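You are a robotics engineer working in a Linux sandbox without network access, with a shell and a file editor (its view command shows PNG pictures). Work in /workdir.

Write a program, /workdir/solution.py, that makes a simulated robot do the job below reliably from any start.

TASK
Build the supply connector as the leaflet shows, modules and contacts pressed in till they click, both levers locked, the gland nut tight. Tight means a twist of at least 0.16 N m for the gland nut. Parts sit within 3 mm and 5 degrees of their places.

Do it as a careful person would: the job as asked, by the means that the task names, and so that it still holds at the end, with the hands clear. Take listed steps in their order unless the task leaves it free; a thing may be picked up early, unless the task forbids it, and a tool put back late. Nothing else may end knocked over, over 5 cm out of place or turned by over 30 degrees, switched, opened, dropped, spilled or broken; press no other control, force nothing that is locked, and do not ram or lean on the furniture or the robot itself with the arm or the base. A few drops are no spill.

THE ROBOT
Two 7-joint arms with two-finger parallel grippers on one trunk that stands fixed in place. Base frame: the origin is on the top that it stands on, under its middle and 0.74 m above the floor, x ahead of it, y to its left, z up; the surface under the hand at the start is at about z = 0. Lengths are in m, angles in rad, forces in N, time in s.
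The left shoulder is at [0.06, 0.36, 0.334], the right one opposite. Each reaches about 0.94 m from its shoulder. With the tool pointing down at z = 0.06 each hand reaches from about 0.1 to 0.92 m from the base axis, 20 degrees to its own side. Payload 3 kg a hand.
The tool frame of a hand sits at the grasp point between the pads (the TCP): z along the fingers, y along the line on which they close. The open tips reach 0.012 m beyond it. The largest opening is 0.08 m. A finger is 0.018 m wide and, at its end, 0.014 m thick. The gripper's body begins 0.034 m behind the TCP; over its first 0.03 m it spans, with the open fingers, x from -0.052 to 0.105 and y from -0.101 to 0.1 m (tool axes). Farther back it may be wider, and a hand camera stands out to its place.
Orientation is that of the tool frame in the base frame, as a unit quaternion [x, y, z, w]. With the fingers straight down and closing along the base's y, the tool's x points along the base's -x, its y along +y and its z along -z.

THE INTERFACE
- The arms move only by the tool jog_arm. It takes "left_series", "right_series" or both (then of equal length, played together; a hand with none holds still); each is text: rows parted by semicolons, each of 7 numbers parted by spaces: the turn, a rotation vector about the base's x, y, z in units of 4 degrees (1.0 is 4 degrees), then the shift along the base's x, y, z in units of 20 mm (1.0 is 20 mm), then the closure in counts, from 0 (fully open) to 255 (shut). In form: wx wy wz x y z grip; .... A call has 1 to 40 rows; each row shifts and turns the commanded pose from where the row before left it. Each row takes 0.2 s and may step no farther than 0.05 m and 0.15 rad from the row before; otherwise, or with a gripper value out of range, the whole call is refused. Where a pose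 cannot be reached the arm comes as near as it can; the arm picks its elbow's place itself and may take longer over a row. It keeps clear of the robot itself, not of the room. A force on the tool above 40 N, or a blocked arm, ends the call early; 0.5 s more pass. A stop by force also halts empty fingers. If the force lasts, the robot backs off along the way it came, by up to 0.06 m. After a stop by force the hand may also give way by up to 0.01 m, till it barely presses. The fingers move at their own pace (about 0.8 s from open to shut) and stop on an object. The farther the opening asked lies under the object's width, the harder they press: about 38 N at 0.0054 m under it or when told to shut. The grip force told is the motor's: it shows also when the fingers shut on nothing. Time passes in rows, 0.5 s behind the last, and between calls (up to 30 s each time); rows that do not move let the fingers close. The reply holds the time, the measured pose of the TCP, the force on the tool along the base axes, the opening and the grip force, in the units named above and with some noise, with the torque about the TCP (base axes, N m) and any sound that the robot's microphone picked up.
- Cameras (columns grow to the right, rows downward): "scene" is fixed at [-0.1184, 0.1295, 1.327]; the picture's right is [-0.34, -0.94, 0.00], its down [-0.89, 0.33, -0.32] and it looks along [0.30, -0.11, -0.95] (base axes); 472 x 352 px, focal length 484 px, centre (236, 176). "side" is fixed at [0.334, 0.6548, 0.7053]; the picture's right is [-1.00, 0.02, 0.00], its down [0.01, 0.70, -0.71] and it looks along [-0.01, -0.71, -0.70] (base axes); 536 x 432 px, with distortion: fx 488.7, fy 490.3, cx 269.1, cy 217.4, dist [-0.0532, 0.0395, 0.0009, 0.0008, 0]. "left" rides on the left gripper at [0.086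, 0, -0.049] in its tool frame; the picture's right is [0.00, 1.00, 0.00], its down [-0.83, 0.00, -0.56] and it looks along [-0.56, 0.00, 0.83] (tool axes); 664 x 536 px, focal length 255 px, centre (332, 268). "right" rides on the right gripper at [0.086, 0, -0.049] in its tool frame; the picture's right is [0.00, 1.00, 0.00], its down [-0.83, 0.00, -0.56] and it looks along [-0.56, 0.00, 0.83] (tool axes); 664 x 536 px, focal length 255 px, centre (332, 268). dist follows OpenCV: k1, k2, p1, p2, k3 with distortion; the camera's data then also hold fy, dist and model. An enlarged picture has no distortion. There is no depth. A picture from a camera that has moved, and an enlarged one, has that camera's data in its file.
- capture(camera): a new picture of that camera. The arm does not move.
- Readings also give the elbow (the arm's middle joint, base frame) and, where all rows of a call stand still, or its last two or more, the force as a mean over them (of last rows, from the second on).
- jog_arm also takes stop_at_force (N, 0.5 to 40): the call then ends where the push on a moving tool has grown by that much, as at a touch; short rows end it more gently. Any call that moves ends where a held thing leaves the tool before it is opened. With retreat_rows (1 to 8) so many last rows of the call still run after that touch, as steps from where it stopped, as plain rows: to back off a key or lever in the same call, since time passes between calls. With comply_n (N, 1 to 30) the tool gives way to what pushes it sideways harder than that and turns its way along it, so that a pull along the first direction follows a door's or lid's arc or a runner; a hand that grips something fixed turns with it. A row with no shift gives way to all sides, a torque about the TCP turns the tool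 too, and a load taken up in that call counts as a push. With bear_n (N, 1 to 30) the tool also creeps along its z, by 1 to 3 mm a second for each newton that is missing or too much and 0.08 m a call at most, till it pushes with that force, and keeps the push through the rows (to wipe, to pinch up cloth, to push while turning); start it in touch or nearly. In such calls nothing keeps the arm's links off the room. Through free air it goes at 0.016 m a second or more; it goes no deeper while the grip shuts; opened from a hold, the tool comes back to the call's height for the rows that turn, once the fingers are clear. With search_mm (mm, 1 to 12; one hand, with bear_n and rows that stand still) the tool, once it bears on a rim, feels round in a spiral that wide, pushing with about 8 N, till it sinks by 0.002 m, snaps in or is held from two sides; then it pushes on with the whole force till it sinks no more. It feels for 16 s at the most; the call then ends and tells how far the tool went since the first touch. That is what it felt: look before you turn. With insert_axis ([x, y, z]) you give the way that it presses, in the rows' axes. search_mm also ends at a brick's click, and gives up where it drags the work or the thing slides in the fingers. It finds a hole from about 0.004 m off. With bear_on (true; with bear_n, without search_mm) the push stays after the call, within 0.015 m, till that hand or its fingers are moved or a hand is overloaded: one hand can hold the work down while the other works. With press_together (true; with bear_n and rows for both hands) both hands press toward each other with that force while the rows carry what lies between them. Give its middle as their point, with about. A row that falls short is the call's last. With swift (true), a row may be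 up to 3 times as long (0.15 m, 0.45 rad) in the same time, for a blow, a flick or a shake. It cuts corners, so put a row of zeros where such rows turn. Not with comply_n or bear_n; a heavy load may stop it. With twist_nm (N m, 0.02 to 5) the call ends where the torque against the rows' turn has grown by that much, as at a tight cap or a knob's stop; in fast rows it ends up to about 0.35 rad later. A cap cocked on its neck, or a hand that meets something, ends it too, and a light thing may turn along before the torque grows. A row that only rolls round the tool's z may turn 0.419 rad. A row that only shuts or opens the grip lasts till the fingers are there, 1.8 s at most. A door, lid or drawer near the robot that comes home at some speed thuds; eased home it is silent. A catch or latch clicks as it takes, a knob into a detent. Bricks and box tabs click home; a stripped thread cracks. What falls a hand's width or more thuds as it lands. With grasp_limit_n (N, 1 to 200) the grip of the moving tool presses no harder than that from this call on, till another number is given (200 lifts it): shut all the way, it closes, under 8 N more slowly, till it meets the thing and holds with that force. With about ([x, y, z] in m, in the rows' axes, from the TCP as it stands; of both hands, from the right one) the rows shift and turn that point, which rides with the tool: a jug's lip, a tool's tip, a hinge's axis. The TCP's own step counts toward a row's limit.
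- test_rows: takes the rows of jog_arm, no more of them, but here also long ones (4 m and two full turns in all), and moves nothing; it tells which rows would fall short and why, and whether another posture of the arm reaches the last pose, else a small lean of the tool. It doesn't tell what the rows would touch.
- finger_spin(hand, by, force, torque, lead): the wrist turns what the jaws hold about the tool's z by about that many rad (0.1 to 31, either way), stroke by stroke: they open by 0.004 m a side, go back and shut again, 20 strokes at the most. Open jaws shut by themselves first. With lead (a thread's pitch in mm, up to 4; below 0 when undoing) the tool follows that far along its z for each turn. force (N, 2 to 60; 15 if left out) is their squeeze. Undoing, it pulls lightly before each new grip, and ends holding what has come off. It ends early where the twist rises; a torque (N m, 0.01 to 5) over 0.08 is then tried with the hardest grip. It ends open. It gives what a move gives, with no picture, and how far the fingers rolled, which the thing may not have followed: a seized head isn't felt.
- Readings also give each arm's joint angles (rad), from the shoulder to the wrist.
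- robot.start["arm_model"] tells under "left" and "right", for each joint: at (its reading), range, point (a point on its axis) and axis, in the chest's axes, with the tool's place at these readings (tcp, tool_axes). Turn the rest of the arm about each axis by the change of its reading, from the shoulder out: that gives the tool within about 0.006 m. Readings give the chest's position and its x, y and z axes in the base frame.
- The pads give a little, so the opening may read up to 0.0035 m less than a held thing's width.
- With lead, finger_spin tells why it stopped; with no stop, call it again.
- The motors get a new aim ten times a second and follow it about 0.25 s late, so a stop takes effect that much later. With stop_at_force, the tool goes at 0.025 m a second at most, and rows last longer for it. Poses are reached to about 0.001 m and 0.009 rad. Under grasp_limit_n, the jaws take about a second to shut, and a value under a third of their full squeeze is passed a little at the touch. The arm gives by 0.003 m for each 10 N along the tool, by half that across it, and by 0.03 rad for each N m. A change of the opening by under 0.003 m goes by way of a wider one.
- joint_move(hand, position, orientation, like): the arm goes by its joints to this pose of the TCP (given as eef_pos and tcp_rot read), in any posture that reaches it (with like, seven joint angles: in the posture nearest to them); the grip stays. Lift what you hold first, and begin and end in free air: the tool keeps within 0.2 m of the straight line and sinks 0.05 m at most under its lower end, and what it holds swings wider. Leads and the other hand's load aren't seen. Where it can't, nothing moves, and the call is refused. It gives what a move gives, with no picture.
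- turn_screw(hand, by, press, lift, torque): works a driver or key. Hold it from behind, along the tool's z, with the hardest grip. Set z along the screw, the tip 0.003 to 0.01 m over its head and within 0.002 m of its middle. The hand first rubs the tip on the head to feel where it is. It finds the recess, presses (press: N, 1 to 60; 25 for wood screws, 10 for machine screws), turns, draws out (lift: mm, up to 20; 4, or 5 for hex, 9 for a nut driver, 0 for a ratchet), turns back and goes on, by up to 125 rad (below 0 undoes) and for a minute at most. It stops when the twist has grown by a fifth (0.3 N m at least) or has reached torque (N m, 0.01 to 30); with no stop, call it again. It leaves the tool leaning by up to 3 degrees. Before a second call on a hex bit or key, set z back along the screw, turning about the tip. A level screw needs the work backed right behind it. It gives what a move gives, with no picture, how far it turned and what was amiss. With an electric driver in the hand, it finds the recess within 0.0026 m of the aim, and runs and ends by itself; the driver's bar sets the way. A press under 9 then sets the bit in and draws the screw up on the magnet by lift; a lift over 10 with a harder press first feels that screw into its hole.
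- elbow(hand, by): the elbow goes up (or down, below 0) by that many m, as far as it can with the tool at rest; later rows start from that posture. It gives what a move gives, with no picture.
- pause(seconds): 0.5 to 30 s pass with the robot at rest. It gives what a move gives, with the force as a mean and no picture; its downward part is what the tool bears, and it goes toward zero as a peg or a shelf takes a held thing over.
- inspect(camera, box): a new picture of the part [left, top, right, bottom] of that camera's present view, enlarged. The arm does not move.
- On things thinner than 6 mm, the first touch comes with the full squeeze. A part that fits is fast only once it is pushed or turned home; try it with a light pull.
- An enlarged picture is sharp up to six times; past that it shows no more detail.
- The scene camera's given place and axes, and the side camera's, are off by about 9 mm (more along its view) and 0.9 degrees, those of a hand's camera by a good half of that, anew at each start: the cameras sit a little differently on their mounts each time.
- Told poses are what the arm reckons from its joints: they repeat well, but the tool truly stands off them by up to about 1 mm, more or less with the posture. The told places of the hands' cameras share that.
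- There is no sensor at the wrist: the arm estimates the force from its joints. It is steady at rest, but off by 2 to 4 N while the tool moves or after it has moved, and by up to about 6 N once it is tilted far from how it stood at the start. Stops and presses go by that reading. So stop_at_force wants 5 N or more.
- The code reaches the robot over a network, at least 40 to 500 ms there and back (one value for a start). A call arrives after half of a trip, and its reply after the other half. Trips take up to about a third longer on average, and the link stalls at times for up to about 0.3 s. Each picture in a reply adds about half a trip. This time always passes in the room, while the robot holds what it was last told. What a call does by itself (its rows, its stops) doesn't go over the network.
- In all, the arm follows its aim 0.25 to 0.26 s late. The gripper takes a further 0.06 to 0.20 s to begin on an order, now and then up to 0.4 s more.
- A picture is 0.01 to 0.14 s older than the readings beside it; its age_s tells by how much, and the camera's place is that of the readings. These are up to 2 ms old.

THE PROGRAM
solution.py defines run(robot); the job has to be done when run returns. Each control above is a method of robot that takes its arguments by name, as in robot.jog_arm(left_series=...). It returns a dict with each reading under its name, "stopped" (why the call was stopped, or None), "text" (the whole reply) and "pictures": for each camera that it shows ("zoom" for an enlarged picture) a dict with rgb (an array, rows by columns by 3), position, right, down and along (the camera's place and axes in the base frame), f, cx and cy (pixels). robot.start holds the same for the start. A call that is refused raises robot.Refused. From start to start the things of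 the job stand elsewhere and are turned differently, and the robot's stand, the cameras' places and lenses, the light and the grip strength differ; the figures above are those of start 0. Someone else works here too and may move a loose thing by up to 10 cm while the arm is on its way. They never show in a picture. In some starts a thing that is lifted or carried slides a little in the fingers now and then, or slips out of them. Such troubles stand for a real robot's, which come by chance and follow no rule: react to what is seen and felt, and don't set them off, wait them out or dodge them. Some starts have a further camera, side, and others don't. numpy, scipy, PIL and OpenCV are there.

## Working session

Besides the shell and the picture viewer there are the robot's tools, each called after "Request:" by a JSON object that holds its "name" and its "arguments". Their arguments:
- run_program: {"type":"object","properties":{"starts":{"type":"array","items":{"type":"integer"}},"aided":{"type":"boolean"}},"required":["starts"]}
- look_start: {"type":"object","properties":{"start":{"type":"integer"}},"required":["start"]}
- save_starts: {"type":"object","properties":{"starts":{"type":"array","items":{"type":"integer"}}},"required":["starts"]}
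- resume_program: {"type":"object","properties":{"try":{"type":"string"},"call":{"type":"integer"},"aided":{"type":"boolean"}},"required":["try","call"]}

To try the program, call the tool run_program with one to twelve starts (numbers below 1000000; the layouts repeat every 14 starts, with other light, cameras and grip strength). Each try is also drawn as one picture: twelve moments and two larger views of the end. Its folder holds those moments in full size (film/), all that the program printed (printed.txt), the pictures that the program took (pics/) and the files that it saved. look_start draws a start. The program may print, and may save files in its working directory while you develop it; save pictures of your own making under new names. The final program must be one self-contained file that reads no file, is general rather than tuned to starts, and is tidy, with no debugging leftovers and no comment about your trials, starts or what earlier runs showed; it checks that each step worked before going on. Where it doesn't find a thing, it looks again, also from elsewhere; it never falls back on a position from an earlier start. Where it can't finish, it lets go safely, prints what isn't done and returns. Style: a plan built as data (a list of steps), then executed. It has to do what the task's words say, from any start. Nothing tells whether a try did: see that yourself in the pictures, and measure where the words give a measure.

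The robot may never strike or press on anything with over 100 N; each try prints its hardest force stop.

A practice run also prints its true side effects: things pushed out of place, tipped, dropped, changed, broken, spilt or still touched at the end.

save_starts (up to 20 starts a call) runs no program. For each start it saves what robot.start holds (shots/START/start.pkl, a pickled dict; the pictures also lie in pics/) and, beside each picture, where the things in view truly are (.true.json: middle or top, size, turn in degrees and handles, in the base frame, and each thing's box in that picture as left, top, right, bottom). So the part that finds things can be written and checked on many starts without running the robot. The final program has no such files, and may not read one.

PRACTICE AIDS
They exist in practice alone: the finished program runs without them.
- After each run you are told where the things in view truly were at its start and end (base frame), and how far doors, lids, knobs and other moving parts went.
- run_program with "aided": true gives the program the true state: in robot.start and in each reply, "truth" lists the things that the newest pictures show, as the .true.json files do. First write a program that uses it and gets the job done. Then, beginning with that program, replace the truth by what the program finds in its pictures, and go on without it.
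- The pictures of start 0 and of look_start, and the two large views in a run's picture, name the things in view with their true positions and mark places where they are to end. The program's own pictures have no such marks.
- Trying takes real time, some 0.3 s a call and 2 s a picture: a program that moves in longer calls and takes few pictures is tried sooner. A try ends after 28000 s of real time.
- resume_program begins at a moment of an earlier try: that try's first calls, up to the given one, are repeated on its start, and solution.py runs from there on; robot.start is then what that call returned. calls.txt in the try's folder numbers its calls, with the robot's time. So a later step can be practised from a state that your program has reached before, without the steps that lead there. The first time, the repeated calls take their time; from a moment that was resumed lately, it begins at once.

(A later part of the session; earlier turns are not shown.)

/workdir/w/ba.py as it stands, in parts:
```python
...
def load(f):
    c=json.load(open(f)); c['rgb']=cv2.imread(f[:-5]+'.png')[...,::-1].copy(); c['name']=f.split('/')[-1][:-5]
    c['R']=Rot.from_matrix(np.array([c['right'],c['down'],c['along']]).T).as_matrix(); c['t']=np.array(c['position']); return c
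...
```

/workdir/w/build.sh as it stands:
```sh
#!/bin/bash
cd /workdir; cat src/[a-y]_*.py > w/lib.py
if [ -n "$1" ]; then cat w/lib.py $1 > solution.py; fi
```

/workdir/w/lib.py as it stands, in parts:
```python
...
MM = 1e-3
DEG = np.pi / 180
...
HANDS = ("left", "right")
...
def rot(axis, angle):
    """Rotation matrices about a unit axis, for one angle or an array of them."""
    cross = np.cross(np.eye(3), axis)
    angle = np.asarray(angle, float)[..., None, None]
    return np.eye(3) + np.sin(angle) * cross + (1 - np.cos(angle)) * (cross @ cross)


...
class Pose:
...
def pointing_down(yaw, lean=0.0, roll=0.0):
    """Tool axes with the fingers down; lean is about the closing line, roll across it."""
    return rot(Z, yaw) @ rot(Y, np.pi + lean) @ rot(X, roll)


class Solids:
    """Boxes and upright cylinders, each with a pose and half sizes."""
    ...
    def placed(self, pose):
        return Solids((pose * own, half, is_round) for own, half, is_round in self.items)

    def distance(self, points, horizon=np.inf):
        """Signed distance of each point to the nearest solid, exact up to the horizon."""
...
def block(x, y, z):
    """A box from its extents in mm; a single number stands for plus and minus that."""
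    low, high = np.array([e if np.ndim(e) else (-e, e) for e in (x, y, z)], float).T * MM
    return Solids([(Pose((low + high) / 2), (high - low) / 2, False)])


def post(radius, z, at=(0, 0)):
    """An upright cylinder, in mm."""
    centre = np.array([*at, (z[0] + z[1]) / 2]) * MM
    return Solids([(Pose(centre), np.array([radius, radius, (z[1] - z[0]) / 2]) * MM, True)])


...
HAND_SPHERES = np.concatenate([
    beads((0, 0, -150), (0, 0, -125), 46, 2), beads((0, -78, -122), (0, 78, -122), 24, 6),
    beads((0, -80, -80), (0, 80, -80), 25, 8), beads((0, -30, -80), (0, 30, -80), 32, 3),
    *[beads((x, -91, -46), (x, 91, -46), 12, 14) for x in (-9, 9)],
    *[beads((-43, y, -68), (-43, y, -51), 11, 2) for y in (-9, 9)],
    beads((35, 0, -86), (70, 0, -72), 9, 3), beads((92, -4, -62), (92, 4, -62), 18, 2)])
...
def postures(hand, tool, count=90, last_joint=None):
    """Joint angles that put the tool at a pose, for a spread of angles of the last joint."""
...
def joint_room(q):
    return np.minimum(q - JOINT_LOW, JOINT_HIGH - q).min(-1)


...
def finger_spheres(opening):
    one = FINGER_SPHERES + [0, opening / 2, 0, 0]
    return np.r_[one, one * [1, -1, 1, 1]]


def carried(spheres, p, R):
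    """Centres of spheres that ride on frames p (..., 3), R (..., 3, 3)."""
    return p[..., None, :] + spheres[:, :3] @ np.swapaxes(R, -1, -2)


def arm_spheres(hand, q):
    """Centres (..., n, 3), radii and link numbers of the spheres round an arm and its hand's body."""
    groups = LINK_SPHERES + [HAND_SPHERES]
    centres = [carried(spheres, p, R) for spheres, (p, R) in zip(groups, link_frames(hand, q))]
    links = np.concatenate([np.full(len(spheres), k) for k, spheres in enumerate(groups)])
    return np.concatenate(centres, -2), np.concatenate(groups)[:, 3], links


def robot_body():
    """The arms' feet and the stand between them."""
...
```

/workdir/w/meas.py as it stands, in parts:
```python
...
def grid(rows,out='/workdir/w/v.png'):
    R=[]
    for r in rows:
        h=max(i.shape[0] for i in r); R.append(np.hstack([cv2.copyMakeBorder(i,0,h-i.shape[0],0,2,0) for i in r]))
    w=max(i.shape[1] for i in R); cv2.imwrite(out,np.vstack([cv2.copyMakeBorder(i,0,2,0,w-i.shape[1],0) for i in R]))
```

View /workdir/w/v.png

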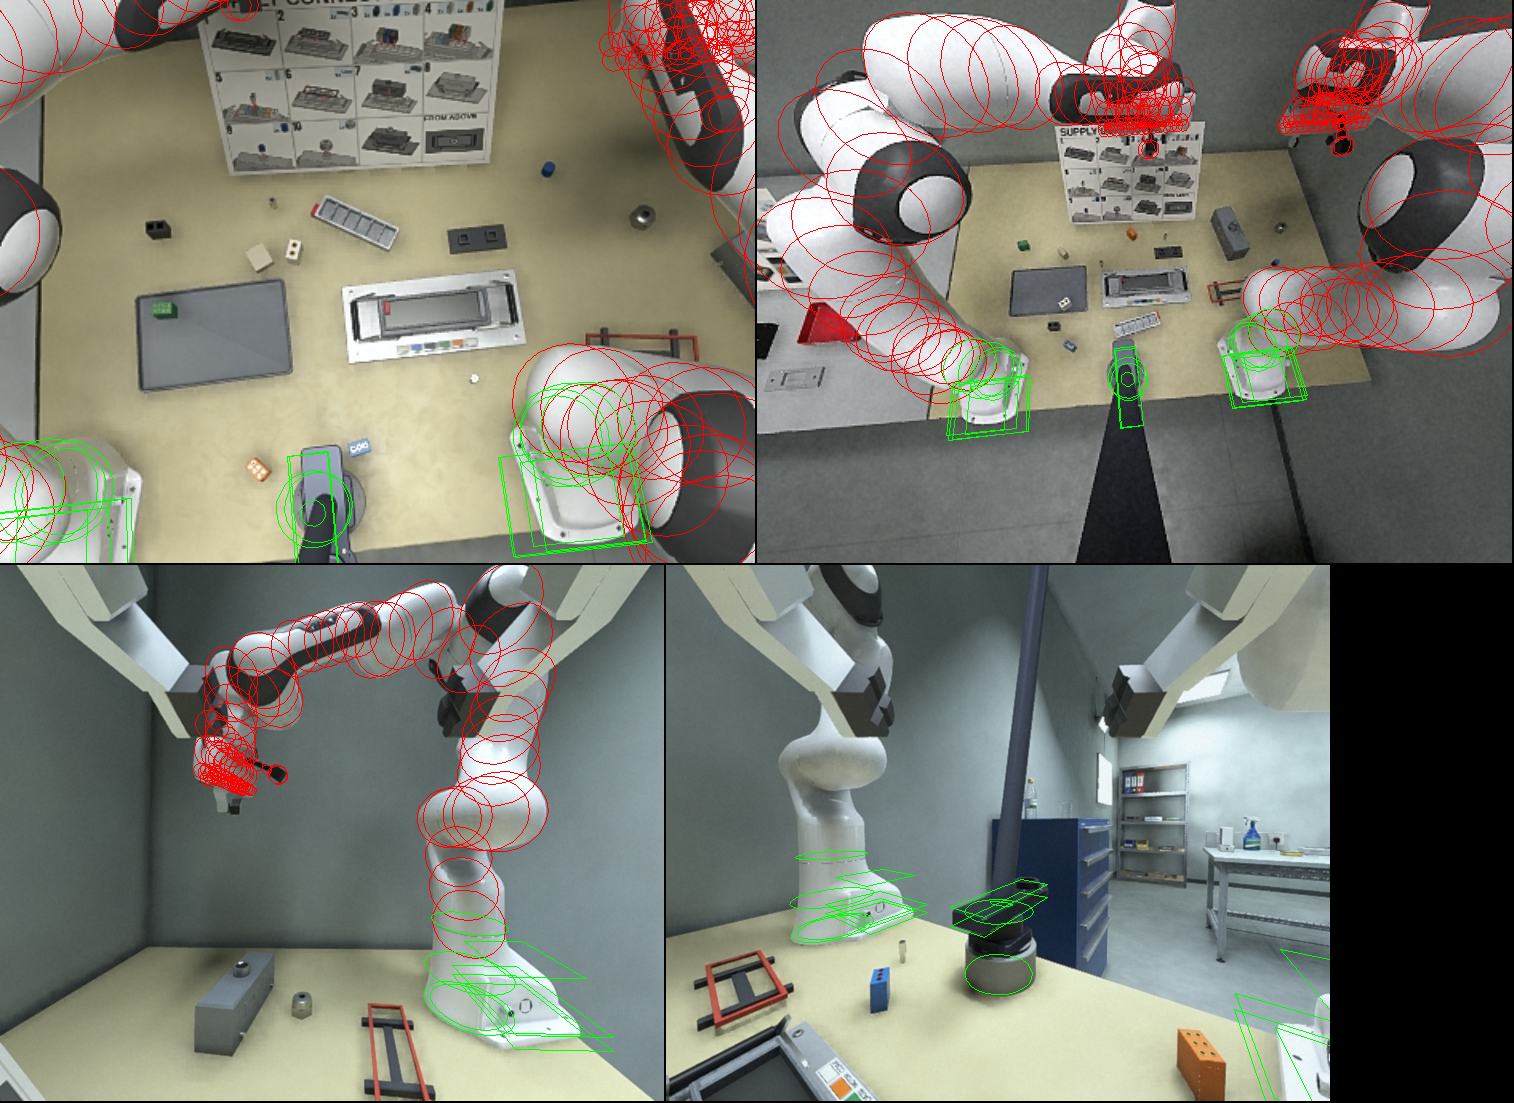

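```bash
cd /workdir
cat > src/c_parts.py <<'E'


# ------------------------------------------------------------------- parts
# Every part has its origin in the middle of its foot and the housing's axes
# when it is fitted: x across the housing, y along it towards the red key.

def outline(x, y, z):
    """The four level edges of a rectangle, in mm."""
    (x0, x1), (y0, y1) = (e if np.ndim(e) else (-e, e) for e in (x, y))
    corners = np.array([[x0, y0, z], [x1, y0, z], [x1, y1, z], [x0, y1, z]])
    return np.stack([corners, np.roll(corners, -1, 0)], 1) * MM


def uprights(lower, upper):
    return np.stack([lower[:, 0], upper[:, 0]], 1)


def cuboid(x, y, z):
    lower, upper = outline(x, y, z[0]), outline(x, y, z[1])
    return np.r_[lower, upper, uprights(lower, upper)]


def polygon(radius, z, sides=24, at=(0, 0), phase=0.0):
    angles = phase + np.arange(sides) * 2 * np.pi / sides
    corners = np.c_[at[0] + radius * np.cos(angles), at[1] + radius * np.sin(angles), np.full(sides, z)]
    return np.stack([corners, np.roll(corners, -1, 0)], 1) * MM


def walls(outer, inner, z):
    """Four boxes that enclose an opening; outer and inner are half sizes in mm."""
    boxes = Solids()
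    for sign in (-1, 1):
        boxes += block(sorted((sign * inner[0], sign * outer[0])), outer[1], z)
        boxes += block(outer[0], sorted((sign * inner[1], sign * outer[1])), z)
    return boxes


@dataclass
class Shape:
    solids: Solids
    edges: np.ndarray
    barrels: tuple = ()     # (radius, z0, z1) in mm of round walls, whose outline depends on the view
    symmetry: int = 2       # how many turns about z leave it the same; 0 for round


MODULES = ("beige module", "blue module", "black module", "green module", "orange module", "white module")
POCKET_PITCH = 20.6 * MM
HOLE_OFFSET = 7.5 * MM


def frame_shape():
    solids = walls((19.2, 64.8), (15.3, 60.8), (0, 17)) + block(19.2, 64.8, (0, 3))
    solids += walls((19.2, 64.8), (16.8, 62.3), (0, 18)) + block((-19.2, 0), (64, 72.8), (0, 18))
    edges = [cuboid(19.2, 64.8, (0, 18)), outline(16.8, 62.3, 18), cuboid((-19.2, 0), (64.8, 72.8), (0, 18))]
    for y in np.arange(-2, 3) * POCKET_PITCH / MM:
        solids += block(19.2, (y - 1, y + 1), (0, 17.2))
        edges.append(outline(15.3, (y - 1, y + 1), 17.2)[::2])
    return Shape(solids, np.concatenate(edges), symmetry=1)


def housing_shape():
    solids = block(60, 133, (0, 10)) + block(28.6, 82.6, (0, 34)) + block(26.6, 80.6, (0, 36))
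    solids += walls((22.7, 76.4), (20, 73.6), (36, 46)) + block((1, 20), (65.6, 73.6), (36, 47))
    solids += block(20, (-73.6, -65.6), (36, 46))
    edges = [outline(60, 133, 0), outline(58.5, 131.5, 10), outline(28.6, 82.6, 34), outline(22.7, 76.4, 36),
             cuboid(22.7, 76.4, (36, 47))[4:], outline(20, 73.6, 45.5), outline((1, 20), (65.6, 73.6), 46)]
    edges += [outline((-50.8, -42.1), (y - 8.65, y + 8.65), 10.2) for y in (np.arange(6) - 2.5) * 20.67]
    return Shape(solids, np.concatenate(edges), symmetry=1)


def nut_shape():
    lower, upper = polygon(19.6, 0, 6, phase=30 * DEG), polygon(19.6, 13, 6, phase=30 * DEG)
    solids = post(15.8, (0, 23)) + post(11, (0, 26))
    for sixth in range(3):
        solids += block(17, 9.8, (0, 13)).placed(Pose(R=rot(Z, sixth * 60 * DEG)))
    edges = np.r_[lower, upper, uprights(lower, upper), polygon(5.8, 26, 16), polygon(15.2, 22)]
    return Shape(solids, edges, ((15.8, 14, 21),), 6)


def lever_solids(side, angle):
    """One locking lever, raised from its open position by an angle; side is +1 at the key's end."""
    roller = post(7, (-30, 30)).placed(Pose([0, 58 * MM, 3 * MM], rot(Y, 90 * DEG)))
    solids = roller
    for x in ((29, 33.5), (-33.5, -29)):
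        solids += block(x, (-6, 60), 7)
        solids += block(x, (0, 38), 4.5).placed(Pose([0, 52 * MM, 4 * MM], rot(X, 134 * DEG)))
    return solids.placed(Pose(R=rot(Z, (1 - side) * 90 * DEG)) * Pose([0, 60 * MM, 23 * MM], rot(X, angle)))


PLAIN_MODULE = Shape(block(15, 9, (0, 36)), cuboid(15, 9, (0, 36)))
SHAPES = {
    "housing": housing_shape(),
    "frame": frame_shape(),
    "module": PLAIN_MODULE,
    "contact": Shape(post(5.5, (12, 34)) + post(4, (0, 12)),
                     np.r_[polygon(3.6, 34, 12), polygon(5.5, 33.3, 16), polygon(5.5, 12.5, 16), polygon(4, 0.5, 12)],
                     ((5.5, 13, 33), (4, 1, 12)), 0),
    "gasket": Shape(walls((28.5, 82), (23.2, 76.9), (0, 6)),
                    np.r_[cuboid(28.5, 82, (0, 6)), outline(23.2, 76.9, 4.8), outline(23.2, 76.9, 1.2)]),
    "hood": Shape(block(27.6, 81, (0, 64)) + block(25.6, 79, (0, 66)) + post(13.8, (66, 80)),
                  np.r_[cuboid(27.6, 81, (0, 64)), outline(25.6, 79, 66), polygon(13.6, 80), polygon(11, 80)],
                  ((13.8, 67, 79),)),
    "plug": Shape(post(9.5, (0, 23)), np.r_[polygon(9.5, 1.2), polygon(9.5, 22.8), polygon(8.3, 24)],
                  ((9.5, 2, 22),), 0),
    "nut": nut_shape(),
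    "rack": Shape(block(20, 45, (0, 5)) + block(9, (13, 31), (0, 17)) + block(9, (-31, -13), (0, 17)),
                  np.concatenate([cuboid(20, 45, (0, 4.5))] + [
                      np.r_[outline(9, (y - 9, y + 9), 17), outline(5.4, (y - 5.4, y + 5.4), 17)] for y in (-22, 22)])),
    "rest": Shape(block(40, (47, 57), (0, 10)) + block(40, (-57, -47), (0, 10)) + block(6, 47, (0, 4)),
                  np.r_[cuboid(40, (47, 57), (0, 9.5)), cuboid(40, (-57, -47), (0, 9.5)), outline(6, 47, 4)[1::2]]),
    "tray": Shape(block(75, 115, (0, 4)) + walls((75, 115), (71, 111), (0, 12)),
                  np.r_[cuboid(75, 115, (0, 12)), outline(71, 111, 12), outline(71, 111, 4)]),
    "leaflet": Shape(block((0, 6), 210, (0, 297)).placed(Pose(R=rot(Y, 26.8 * DEG))) + block((125, 195), 210, (0, 250)),
                     Pose(R=rot(Y, 26.8 * DEG))(cuboid((0, 0), 210, (0, 297))[[1, 5, 8, 10]]), symmetry=1),
}
E
w/build.sh; cat > w/truth.py <<'E'
import json,glob,os,numpy as np
from lib import *
def merged(k):
    d={}
    for f in sorted(glob.glob('/workdir/shots/*/pics/*.true.json')):
        if int(f.split('/')[3])%14!=k: continue
        for t in json.load(open(f))['things']:
            n=t['name']
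            if n=='power contact':
                n='power contact' if 'power contact' not in d or np.linalg.norm(np.array(d['power contact']['centre'])-t['centre'])<0.01 else 'power contact2'
            d.setdefault(n,t)
    return d
BY={0:.02,1:-.18,2:-.08,3:-.18,4:-.18,5:-.18,6:-.18,7:-.08,8:-.03,9:-.03,10:.02,11:-.08,12:-.08,13:-.03}
def topose(t):
    n=t['name']; c=np.array(t['centre']); y=t['yaw']*DEG
    if 'module' in n.split()[-1:]: 
        R=rot(Z,y+90*DEG)@rot(X,t['tilt']*DEG); return n.split()[0]+' module','module',Pose(c-R@[0,0,.018],R)
    kind={'module frame':'frame','red gasket':'gasket','connector hood':'hood','blue gland plug':'plug','gland nut':'nut','power contact':'contact','connector leaflet':'leaflet','contact rack':'rack','gasket rest':'rest','module tray':'tray'}[n]
    R=rot(Z,y+90*DEG)
    if kind=='nut': R=rot(Z,y)
    if kind=='contact': R=R@rot(X,t['tilt']*DEG); return kind,kind,Pose(c-R@[0,0,.017],R)
    p=np.array([c[0],c[1],t['foot_top_z'][0]])
    if kind=='frame': p-=R@[0,.004,0]
    if kind=='leaflet': p-=R@[.0965,0,0]
    return kind,kind,Pose(p,R)
def layout(k):
    out={'housing':('housing',Pose([0.255,BY[k],0]))}
    for n,t in merged(k).items():
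        if 'size' in t:
            a,kind,P=topose(t); out[a+('2' if n.endswith('2') else '')]=(kind,P)
    if 'rest' not in out: g=out['gasket'][1]; out['rest']=('rest',Pose([*g.p[:2],0],g.R))
    return out
E
cd w; python3 - <<'E'
from truth import *
import time
print([t for k in range(14) for n,t in merged(k).items() if n=='module tray'][0])
BODY=robot_body()
def evalq(h,Q,env,by):
    C,r,l=arm_spheres(h,Q)
    m=(l>=2)&(l<6)
    d=np.minimum(env.distance(C[:,m],0.1),np.minimum(C[:,m,2],C[:,m,1]-(by-.585)))-r[m]
    b=BODY.distance(C[:,l>=2],0.12)-r[l>=2]
    A=l<=1; B=l>=4
    s=(np.linalg.norm(C[:,A,None]-C[:,None,B],axis=3)-r[A,None]-r[None,B]).min((1,2))
    return np.minimum(d.min(1),np.minimum(b.min(1),s))
for k in range(14):
    Ly=layout(k); print('---',k,BY[k],[n for n in ('nut','contact','contact2','tray','rack') if n not in Ly])
    for n,(kind,P) in Ly.items():
        if kind not in('module','frame','gasket','hood','plug','nut','contact') or P.R[2,2]<.9: continue
        env=Solids()
        for m,(k2,P2) in Ly.items():
            if m!=n: env+=SHAPES[k2].solids.placed(P2)
        env+=(lever_solids(1,0)+lever_solids(-1,0)).placed(Ly['housing'][1])
        zt={'module':36,'frame':18,'gasket':6,'hood':66,'plug':24,'nut':14,'contact':34}[kind]*MM
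        w={'module':30,'frame':38.4,'gasket':57,'hood':55,'plug':19,'nut':34,'contact':11}[kind]*MM
        y0=np.arctan2(P.R[1,0],P.R[0,0])+np.pi/2
        yaws=[(y0+a*DEG,w) for a in (range(0,360,30) if kind in('plug','contact') else range(0,360,60) if kind=='nut' else (0,180))]
        if kind=='module': yaws+=[(y0+90*DEG,.018),(y0-90*DEG,.018)]
        res=None
        for lean in (0,10,20,30,40,50,60):
            best=(-1,)
            for h in HANDS:
              for yaw,ww in yaws:
                for sg in ((1,-1) if lean else (1,)):
                    T=Pose(P([0,0,zt+(0.001 if kind!='gasket' else .002)]),pointing_down(yaw,sg*lean*DEG))
                    hs=carried(HAND_SPHERES,T.p,T.R); fs=finger_spheres(ww+.012); fc=carried(fs,T.p,T.R)
                    if (np.minimum((env+BODY).distance(hs,.06),hs[:,2])-HAND_SPHERES[:,3]).min()<.004 or (np.minimum((env+BODY).distance(fc,.03),fc[:,2])-fs[:,3]).min()<.001: continue
                    Q=postures(h,T); Q=Q[joint_room(Q)>.04]
                    if not len(Q): continue
                    c=evalq(h,Q,env,BY[k]); i=c.argmax()
                    best=max(best,(round(c[i],3),h,int(np.degrees(yaw))%360,sg*lean,round(ww,3),Q[i].round(1).tolist()))
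            if best[0]>0.02: break
        if lean or best[0]<.035: print('  ',n,P.p[:2].round(3),best)
E
```

```text
{'name': 'module tray', 'centre': [0.309, 0.122, 0.006], 'size': [0.23, 0.15, 0.012], 'yaw': -90.0, 'tilt': 0, 'foot_top_z': [0.0, 0.012], 'box': [341, 0, 622, 73]}
--- 0 0.02 ['tray']
   blue module [ 0.131 -0.084] (np.float64(0.031), 'right', 142, 0, 0.03, [-2.2, -0.4, -2.6, 2.6, 2.4, -0.3, -3.4])
   orange module [0.039 0.22 ] (np.float64(0.022), 'right', 117, 0, 0.03, [1.5, 0.6, 0.1, 2.1, -0.1, 0.5, -0.4])
--- 1 -0.18 ['tray']
   green module [ 0.114 -0.032] (np.float64(0.027), 'right', 297, 40, 0.03, [2.5, -1.4, -2.3, 2.8, -2.4, 0.5, -2.9])
   contact2 [ 0.183 -0.356] (np.float64(0.029), 'right', 183, -20, 0.011, [-0.2, 0.4, 0.4, 2.8, 2.8, -0.3, 0.5])
   nut [ 0.222 -0.71 ] (np.float64(0.039), 'right', 272, -10, 0.034, [-2.7, -1.1, 2.1, 2.6, 1.8, 0.8, -0.7])
--- 2 -0.08 ['tray']
   frame [0.368 0.008] (np.float64(0.043), 'right', 89, 40, 0.038, [1.7, 0.9, -0.7, 2.0, 0.2, 1.1, -0.7])
   gasket [ 0.277 -0.366] (np.float64(0.043), 'right', 263, -10, 0.057, [-0.3, 0.5, 0.7, 3.0, 1.3, -0.5, 0.8])
   beige module [ 0.07  -0.058] (np.float64(0.026), 'right', 289, 50, 0.018, [-0.0, 0.6, 1.0, 2.9, 2.7, 0.6, -0.7])
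   blue module [0.042 0.129] (np.float64(0.033), 'left', 239, 0, 0.03, [-1.3, -0.3, 2.7, 2.8, -2.2, -0.1, 1.5])
--- 3 -0.18 ['tray']
   gasket [ 0.205 -0.441] (np.float64(0.03), 'right', 286, 0, 0.057, [0.0, 0.3, -0.2, 2.9, 2.5, 0.1, -1.3])
   beige module [ 0.127 -0.017] (np.float64(0.022), 'right', 203, -20, 0.03, [-0.3, 1.1, 1.2, 2.6, -1.2, 0.9, -1.5])
   nut [ 0.277 -0.718] (np.float64(0.031), 'right', 270, -10, 0.034, [-0.6, 0.5, -0.1, 2.6, 0.9, -0.1, -0.1])
--- 4 -0.18 ['tray']
   frame [ 0.369 -0.105] (-1,)
   blue module [0.125 0.072] (np.float64(0.028), 'right', 217, -10, 0.03, [1.9, 0.4, -0.4, 2.5, 0.6, 0.5, -2.9])
   green module [0.141 0.277] (np.float64(0.031), 'right', 154, -30, 0.03, [-2.4, -0.9, -2.5, 1.9, 0.0, 0.4, -1.5])
   orange module [ 0.061 -0.087] (np.float64(0.021), 'right', 72, -30, 0.018, [0.9, 0.2, 0.6, 2.9, -2.7, 0.5, -3.4])
--- 5 -0.18 ['contact2', 'rack']
   frame [ 0.369 -0.088] (np.float64(0.043), 'right', 288, 10, 0.038, [-0.3, 0.6, 0.7, 2.6, -1.1, 0.2, -3.6])
   gasket [ 0.206 -0.45 ] (np.float64(0.025), 'right', 258, 40, 0.057, [-2.7, -0.6, 2.1, 2.9, 1.4, 1.2, -0.3])
   green module [ 0.098 -0.078] (np.float64(0.024), 'right', 95, -20, 0.03, [-0.6, -0.3, 2.3, 2.8, 2.5, 0.3, -2.4])
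--- 6 -0.18 ['tray']
   gasket [ 0.161 -0.481] (np.float64(0.026), 'right', 262, 10, 0.057, [-1.3, 0.4, 0.0, 2.9, -2.5, -0.1, -3.5])
   hood [ 0.246 -0.683] (np.float64(0.034), 'right', 207, 0, 0.055, [0.5, 0.7, -1.3, 2.7, 1.3, 0.7, 0.7])
   blue module [ 0.07  -0.049] (np.float64(0.023), 'right', 282, 50, 0.018, [-2.1, -0.2, -2.8, 3.0, 2.8, 0.9, -0.1])
   orange module [0.056 0.097] (np.float64(0.03), 'right', 221, -20, 0.018, [0.3, 0.9, 1.1, 2.3, -0.8, 0.9, -1.8])
--- 7 -0.08 []
   hood [ 0.178 -0.601] (np.float64(0.023), 'right', 349, -10, 0.055, [0.7, 0.3, -1.5, 3.0, 1.6, 0.4, -2.2])
   beige module [0.093 0.097] (np.float64(0.029), 'right', 236, -10, 0.018, [-2.5, -0.6, -2.4, 2.4, -0.6, 0.6, -2.2])
   orange module [0.132 0.043] (np.float64(0.03), 'right', 184, -20, 0.018, [-2.3, -0.4, -2.7, 2.6, 0.5, 0.4, -2.4])
   white module [ 0.132 -0.004] (np.float64(0.028), 'right', 216, -20, 0.018, [1.2, 0.3, 0.1, 2.6, 0.4, 0.5, -2.8])
   nut [ 0.009 -0.219] (np.float64(0.022), 'right', 267, 0, 0.034, [2.4, 0.3, -0.2, 2.9, 2.6, 0.1, 1.2])
--- 8 -0.03 ['tray']
   frame [0.381 0.075] (np.float64(0.043), 'right', 271, -20, 0.038, [1.1, 0.7, -0.1, 2.0, -0.2, 0.8, -3.6])
   hood [ 0.268 -0.537] (np.float64(0.03), 'right', 355, 0, 0.055, [1.4, 1.5, -1.3, 3.0, 1.8, 1.4, -1.5])
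   orange module [0.12  0.061] (np.float64(0.023), 'right', 173, -10, 0.018, [1.7, 0.4, -0.2, 2.5, 0.8, 0.3, -2.3])
--- 9 -0.03 ['contact', 'contact2']
   frame [0.397 0.039] (-1,)
   gasket [ 0.25  -0.309] (-1,)
   blue module [ 0.13  -0.029] (np.float64(0.029), 'right', 354, 40, 0.03, [-1.2, -0.5, 2.3, 2.6, 1.3, 1.1, 0.1])
   orange module [ 0.086 -0.048] (-1,)
--- 10 0.02 []
   nut [ 0.076 -0.235] (np.float64(0.025), 'right', 230, -20, 0.034, [1.3, 0.5, -0.3, 2.8, -2.4, -0.3, -0.6])
--- 11 -0.08 ['tray']
   frame [ 0.135 -0.041] (-1,)
   gasket [ 0.221 -0.352] (-1,)
--- 12 -0.08 ['tray']
   gasket [ 0.197 -0.343] (-1,)
   plug [ 0.253 -0.586] (np.float64(0.031), 'right', 348, 0, 0.019, [-2.1, -1.5, 1.9, 2.8, 1.9, 1.4, -1.6])
   white module [0.057 0.163] (np.float64(0.027), 'right', 270, 0, 0.03, [0.5, 0.9, 1.0, 2.2, -1.2, 0.8, -2.4])
--- 13 -0.03 []
   gasket [ 0.192 -0.285] (-1,)
   beige module [0.113 0.027] (np.float64(0.033), 'right', 2, 50, 0.03, [-2.7, -0.6, -2.5, 2.5, 0.6, 0.8, 0.5])
   nut [ 0.055 -0.122] (np.float64(0.031), 'right', 101, 0, 0.034, [-2.2, -0.5, -2.3, 3.0, 1.1, -0.4, -1.1])
```

```bash
cd /workdir; ls -la . src w runs
```

```text
.:
total 44
drwxr-xr-x  8 agent agent 4096 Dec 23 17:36 .
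drwxr-xr-x 22 root  root  4096 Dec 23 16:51 ..
drwxr-xr-x  2 agent agent 4096 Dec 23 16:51 pics
drwxr-xr-x  9 agent agent 4096 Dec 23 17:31 runs
drwxr-xr-x 36 agent agent 4096 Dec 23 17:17 shots
-rw-r--r--  1 agent agent 4112 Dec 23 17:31 solution.py
drwxr-xr-x  2 agent agent 4096 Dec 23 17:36 src
drwxr-xr-x  3 agent agent 4096 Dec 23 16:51 start0
drwxr-xr-x  2 agent agent 4096 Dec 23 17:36 w

runs:
total 36
drwxr-xr-x 9 agent agent 4096 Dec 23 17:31 .
drwxr-xr-x 8 agent agent 4096 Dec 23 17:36 ..
drwxr-xr-x 4 agent agent 4096 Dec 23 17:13 002_start0
drwxr-xr-x 3 agent agent 4096 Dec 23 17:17 004_start13
drwxr-xr-x 4 agent agent 4096 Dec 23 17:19 005_start0
drwxr-xr-x 4 agent agent 4096 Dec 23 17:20 006_start0
drwxr-xr-x 4 agent agent 4096 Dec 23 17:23 007_start0
drwxr-xr-x 4 agent agent 4096 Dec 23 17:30 008_start0
drwxr-xr-x 4 agent agent 4096 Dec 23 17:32 009_start0

src:
total 32
drwxr-xr-x 2 agent agent 4096 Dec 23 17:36 .
drwxr-xr-x 8 agent agent 4096 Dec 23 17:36 ..
-rw-r--r-- 1 agent agent 5592 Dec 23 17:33 a_head.py
-rw-r--r-- 1 agent agent 6480 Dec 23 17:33 b_kin.py
-rw-r--r-- 1 agent agent 5808 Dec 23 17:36 c_parts.py

w:
total 17936
drwxr-xr-x 2 agent agent    4096 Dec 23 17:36 .
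drwxr-xr-x 8 agent agent    4096 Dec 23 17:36 ..
-rw-r--r-- 1 agent agent    2534 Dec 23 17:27 ba.py
-rwxr-xr-x 1 agent agent     110 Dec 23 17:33 build.sh
-rw-r--r-- 1 agent agent     309 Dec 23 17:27 he0.pkl
-rw-r--r-- 1 agent agent    1156 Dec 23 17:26 k0.py
-rw-r--r-- 1 agent agent   17880 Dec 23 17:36 lib.py
-rw-r--r-- 1 agent agent    2751 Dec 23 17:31 lib0.py
-rw-r--r-- 1 agent agent 3422582 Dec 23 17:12 m0.png
-rw-r--r-- 1 agent agent 1588177 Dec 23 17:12 m12.png
-rw-r--r-- 1 agent agent 3430872 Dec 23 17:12 m4.png
-rw-r--r-- 1 agent agent 3403386 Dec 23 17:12 m8.png
-rw-r--r-- 1 agent agent    2032 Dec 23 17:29 meas.py
-rw-r--r-- 1 agent agent     703 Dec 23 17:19 mont.py
-rw-r--r-- 1 agent agent 4224281 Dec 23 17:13 st.png
-rw-r--r-- 1 agent agent     604 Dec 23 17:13 stitch.py
-rw-r--r-- 1 agent agent    1681 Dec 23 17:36 truth.py
-rw-r--r-- 1 agent agent 2222701 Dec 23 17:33 v.png
```

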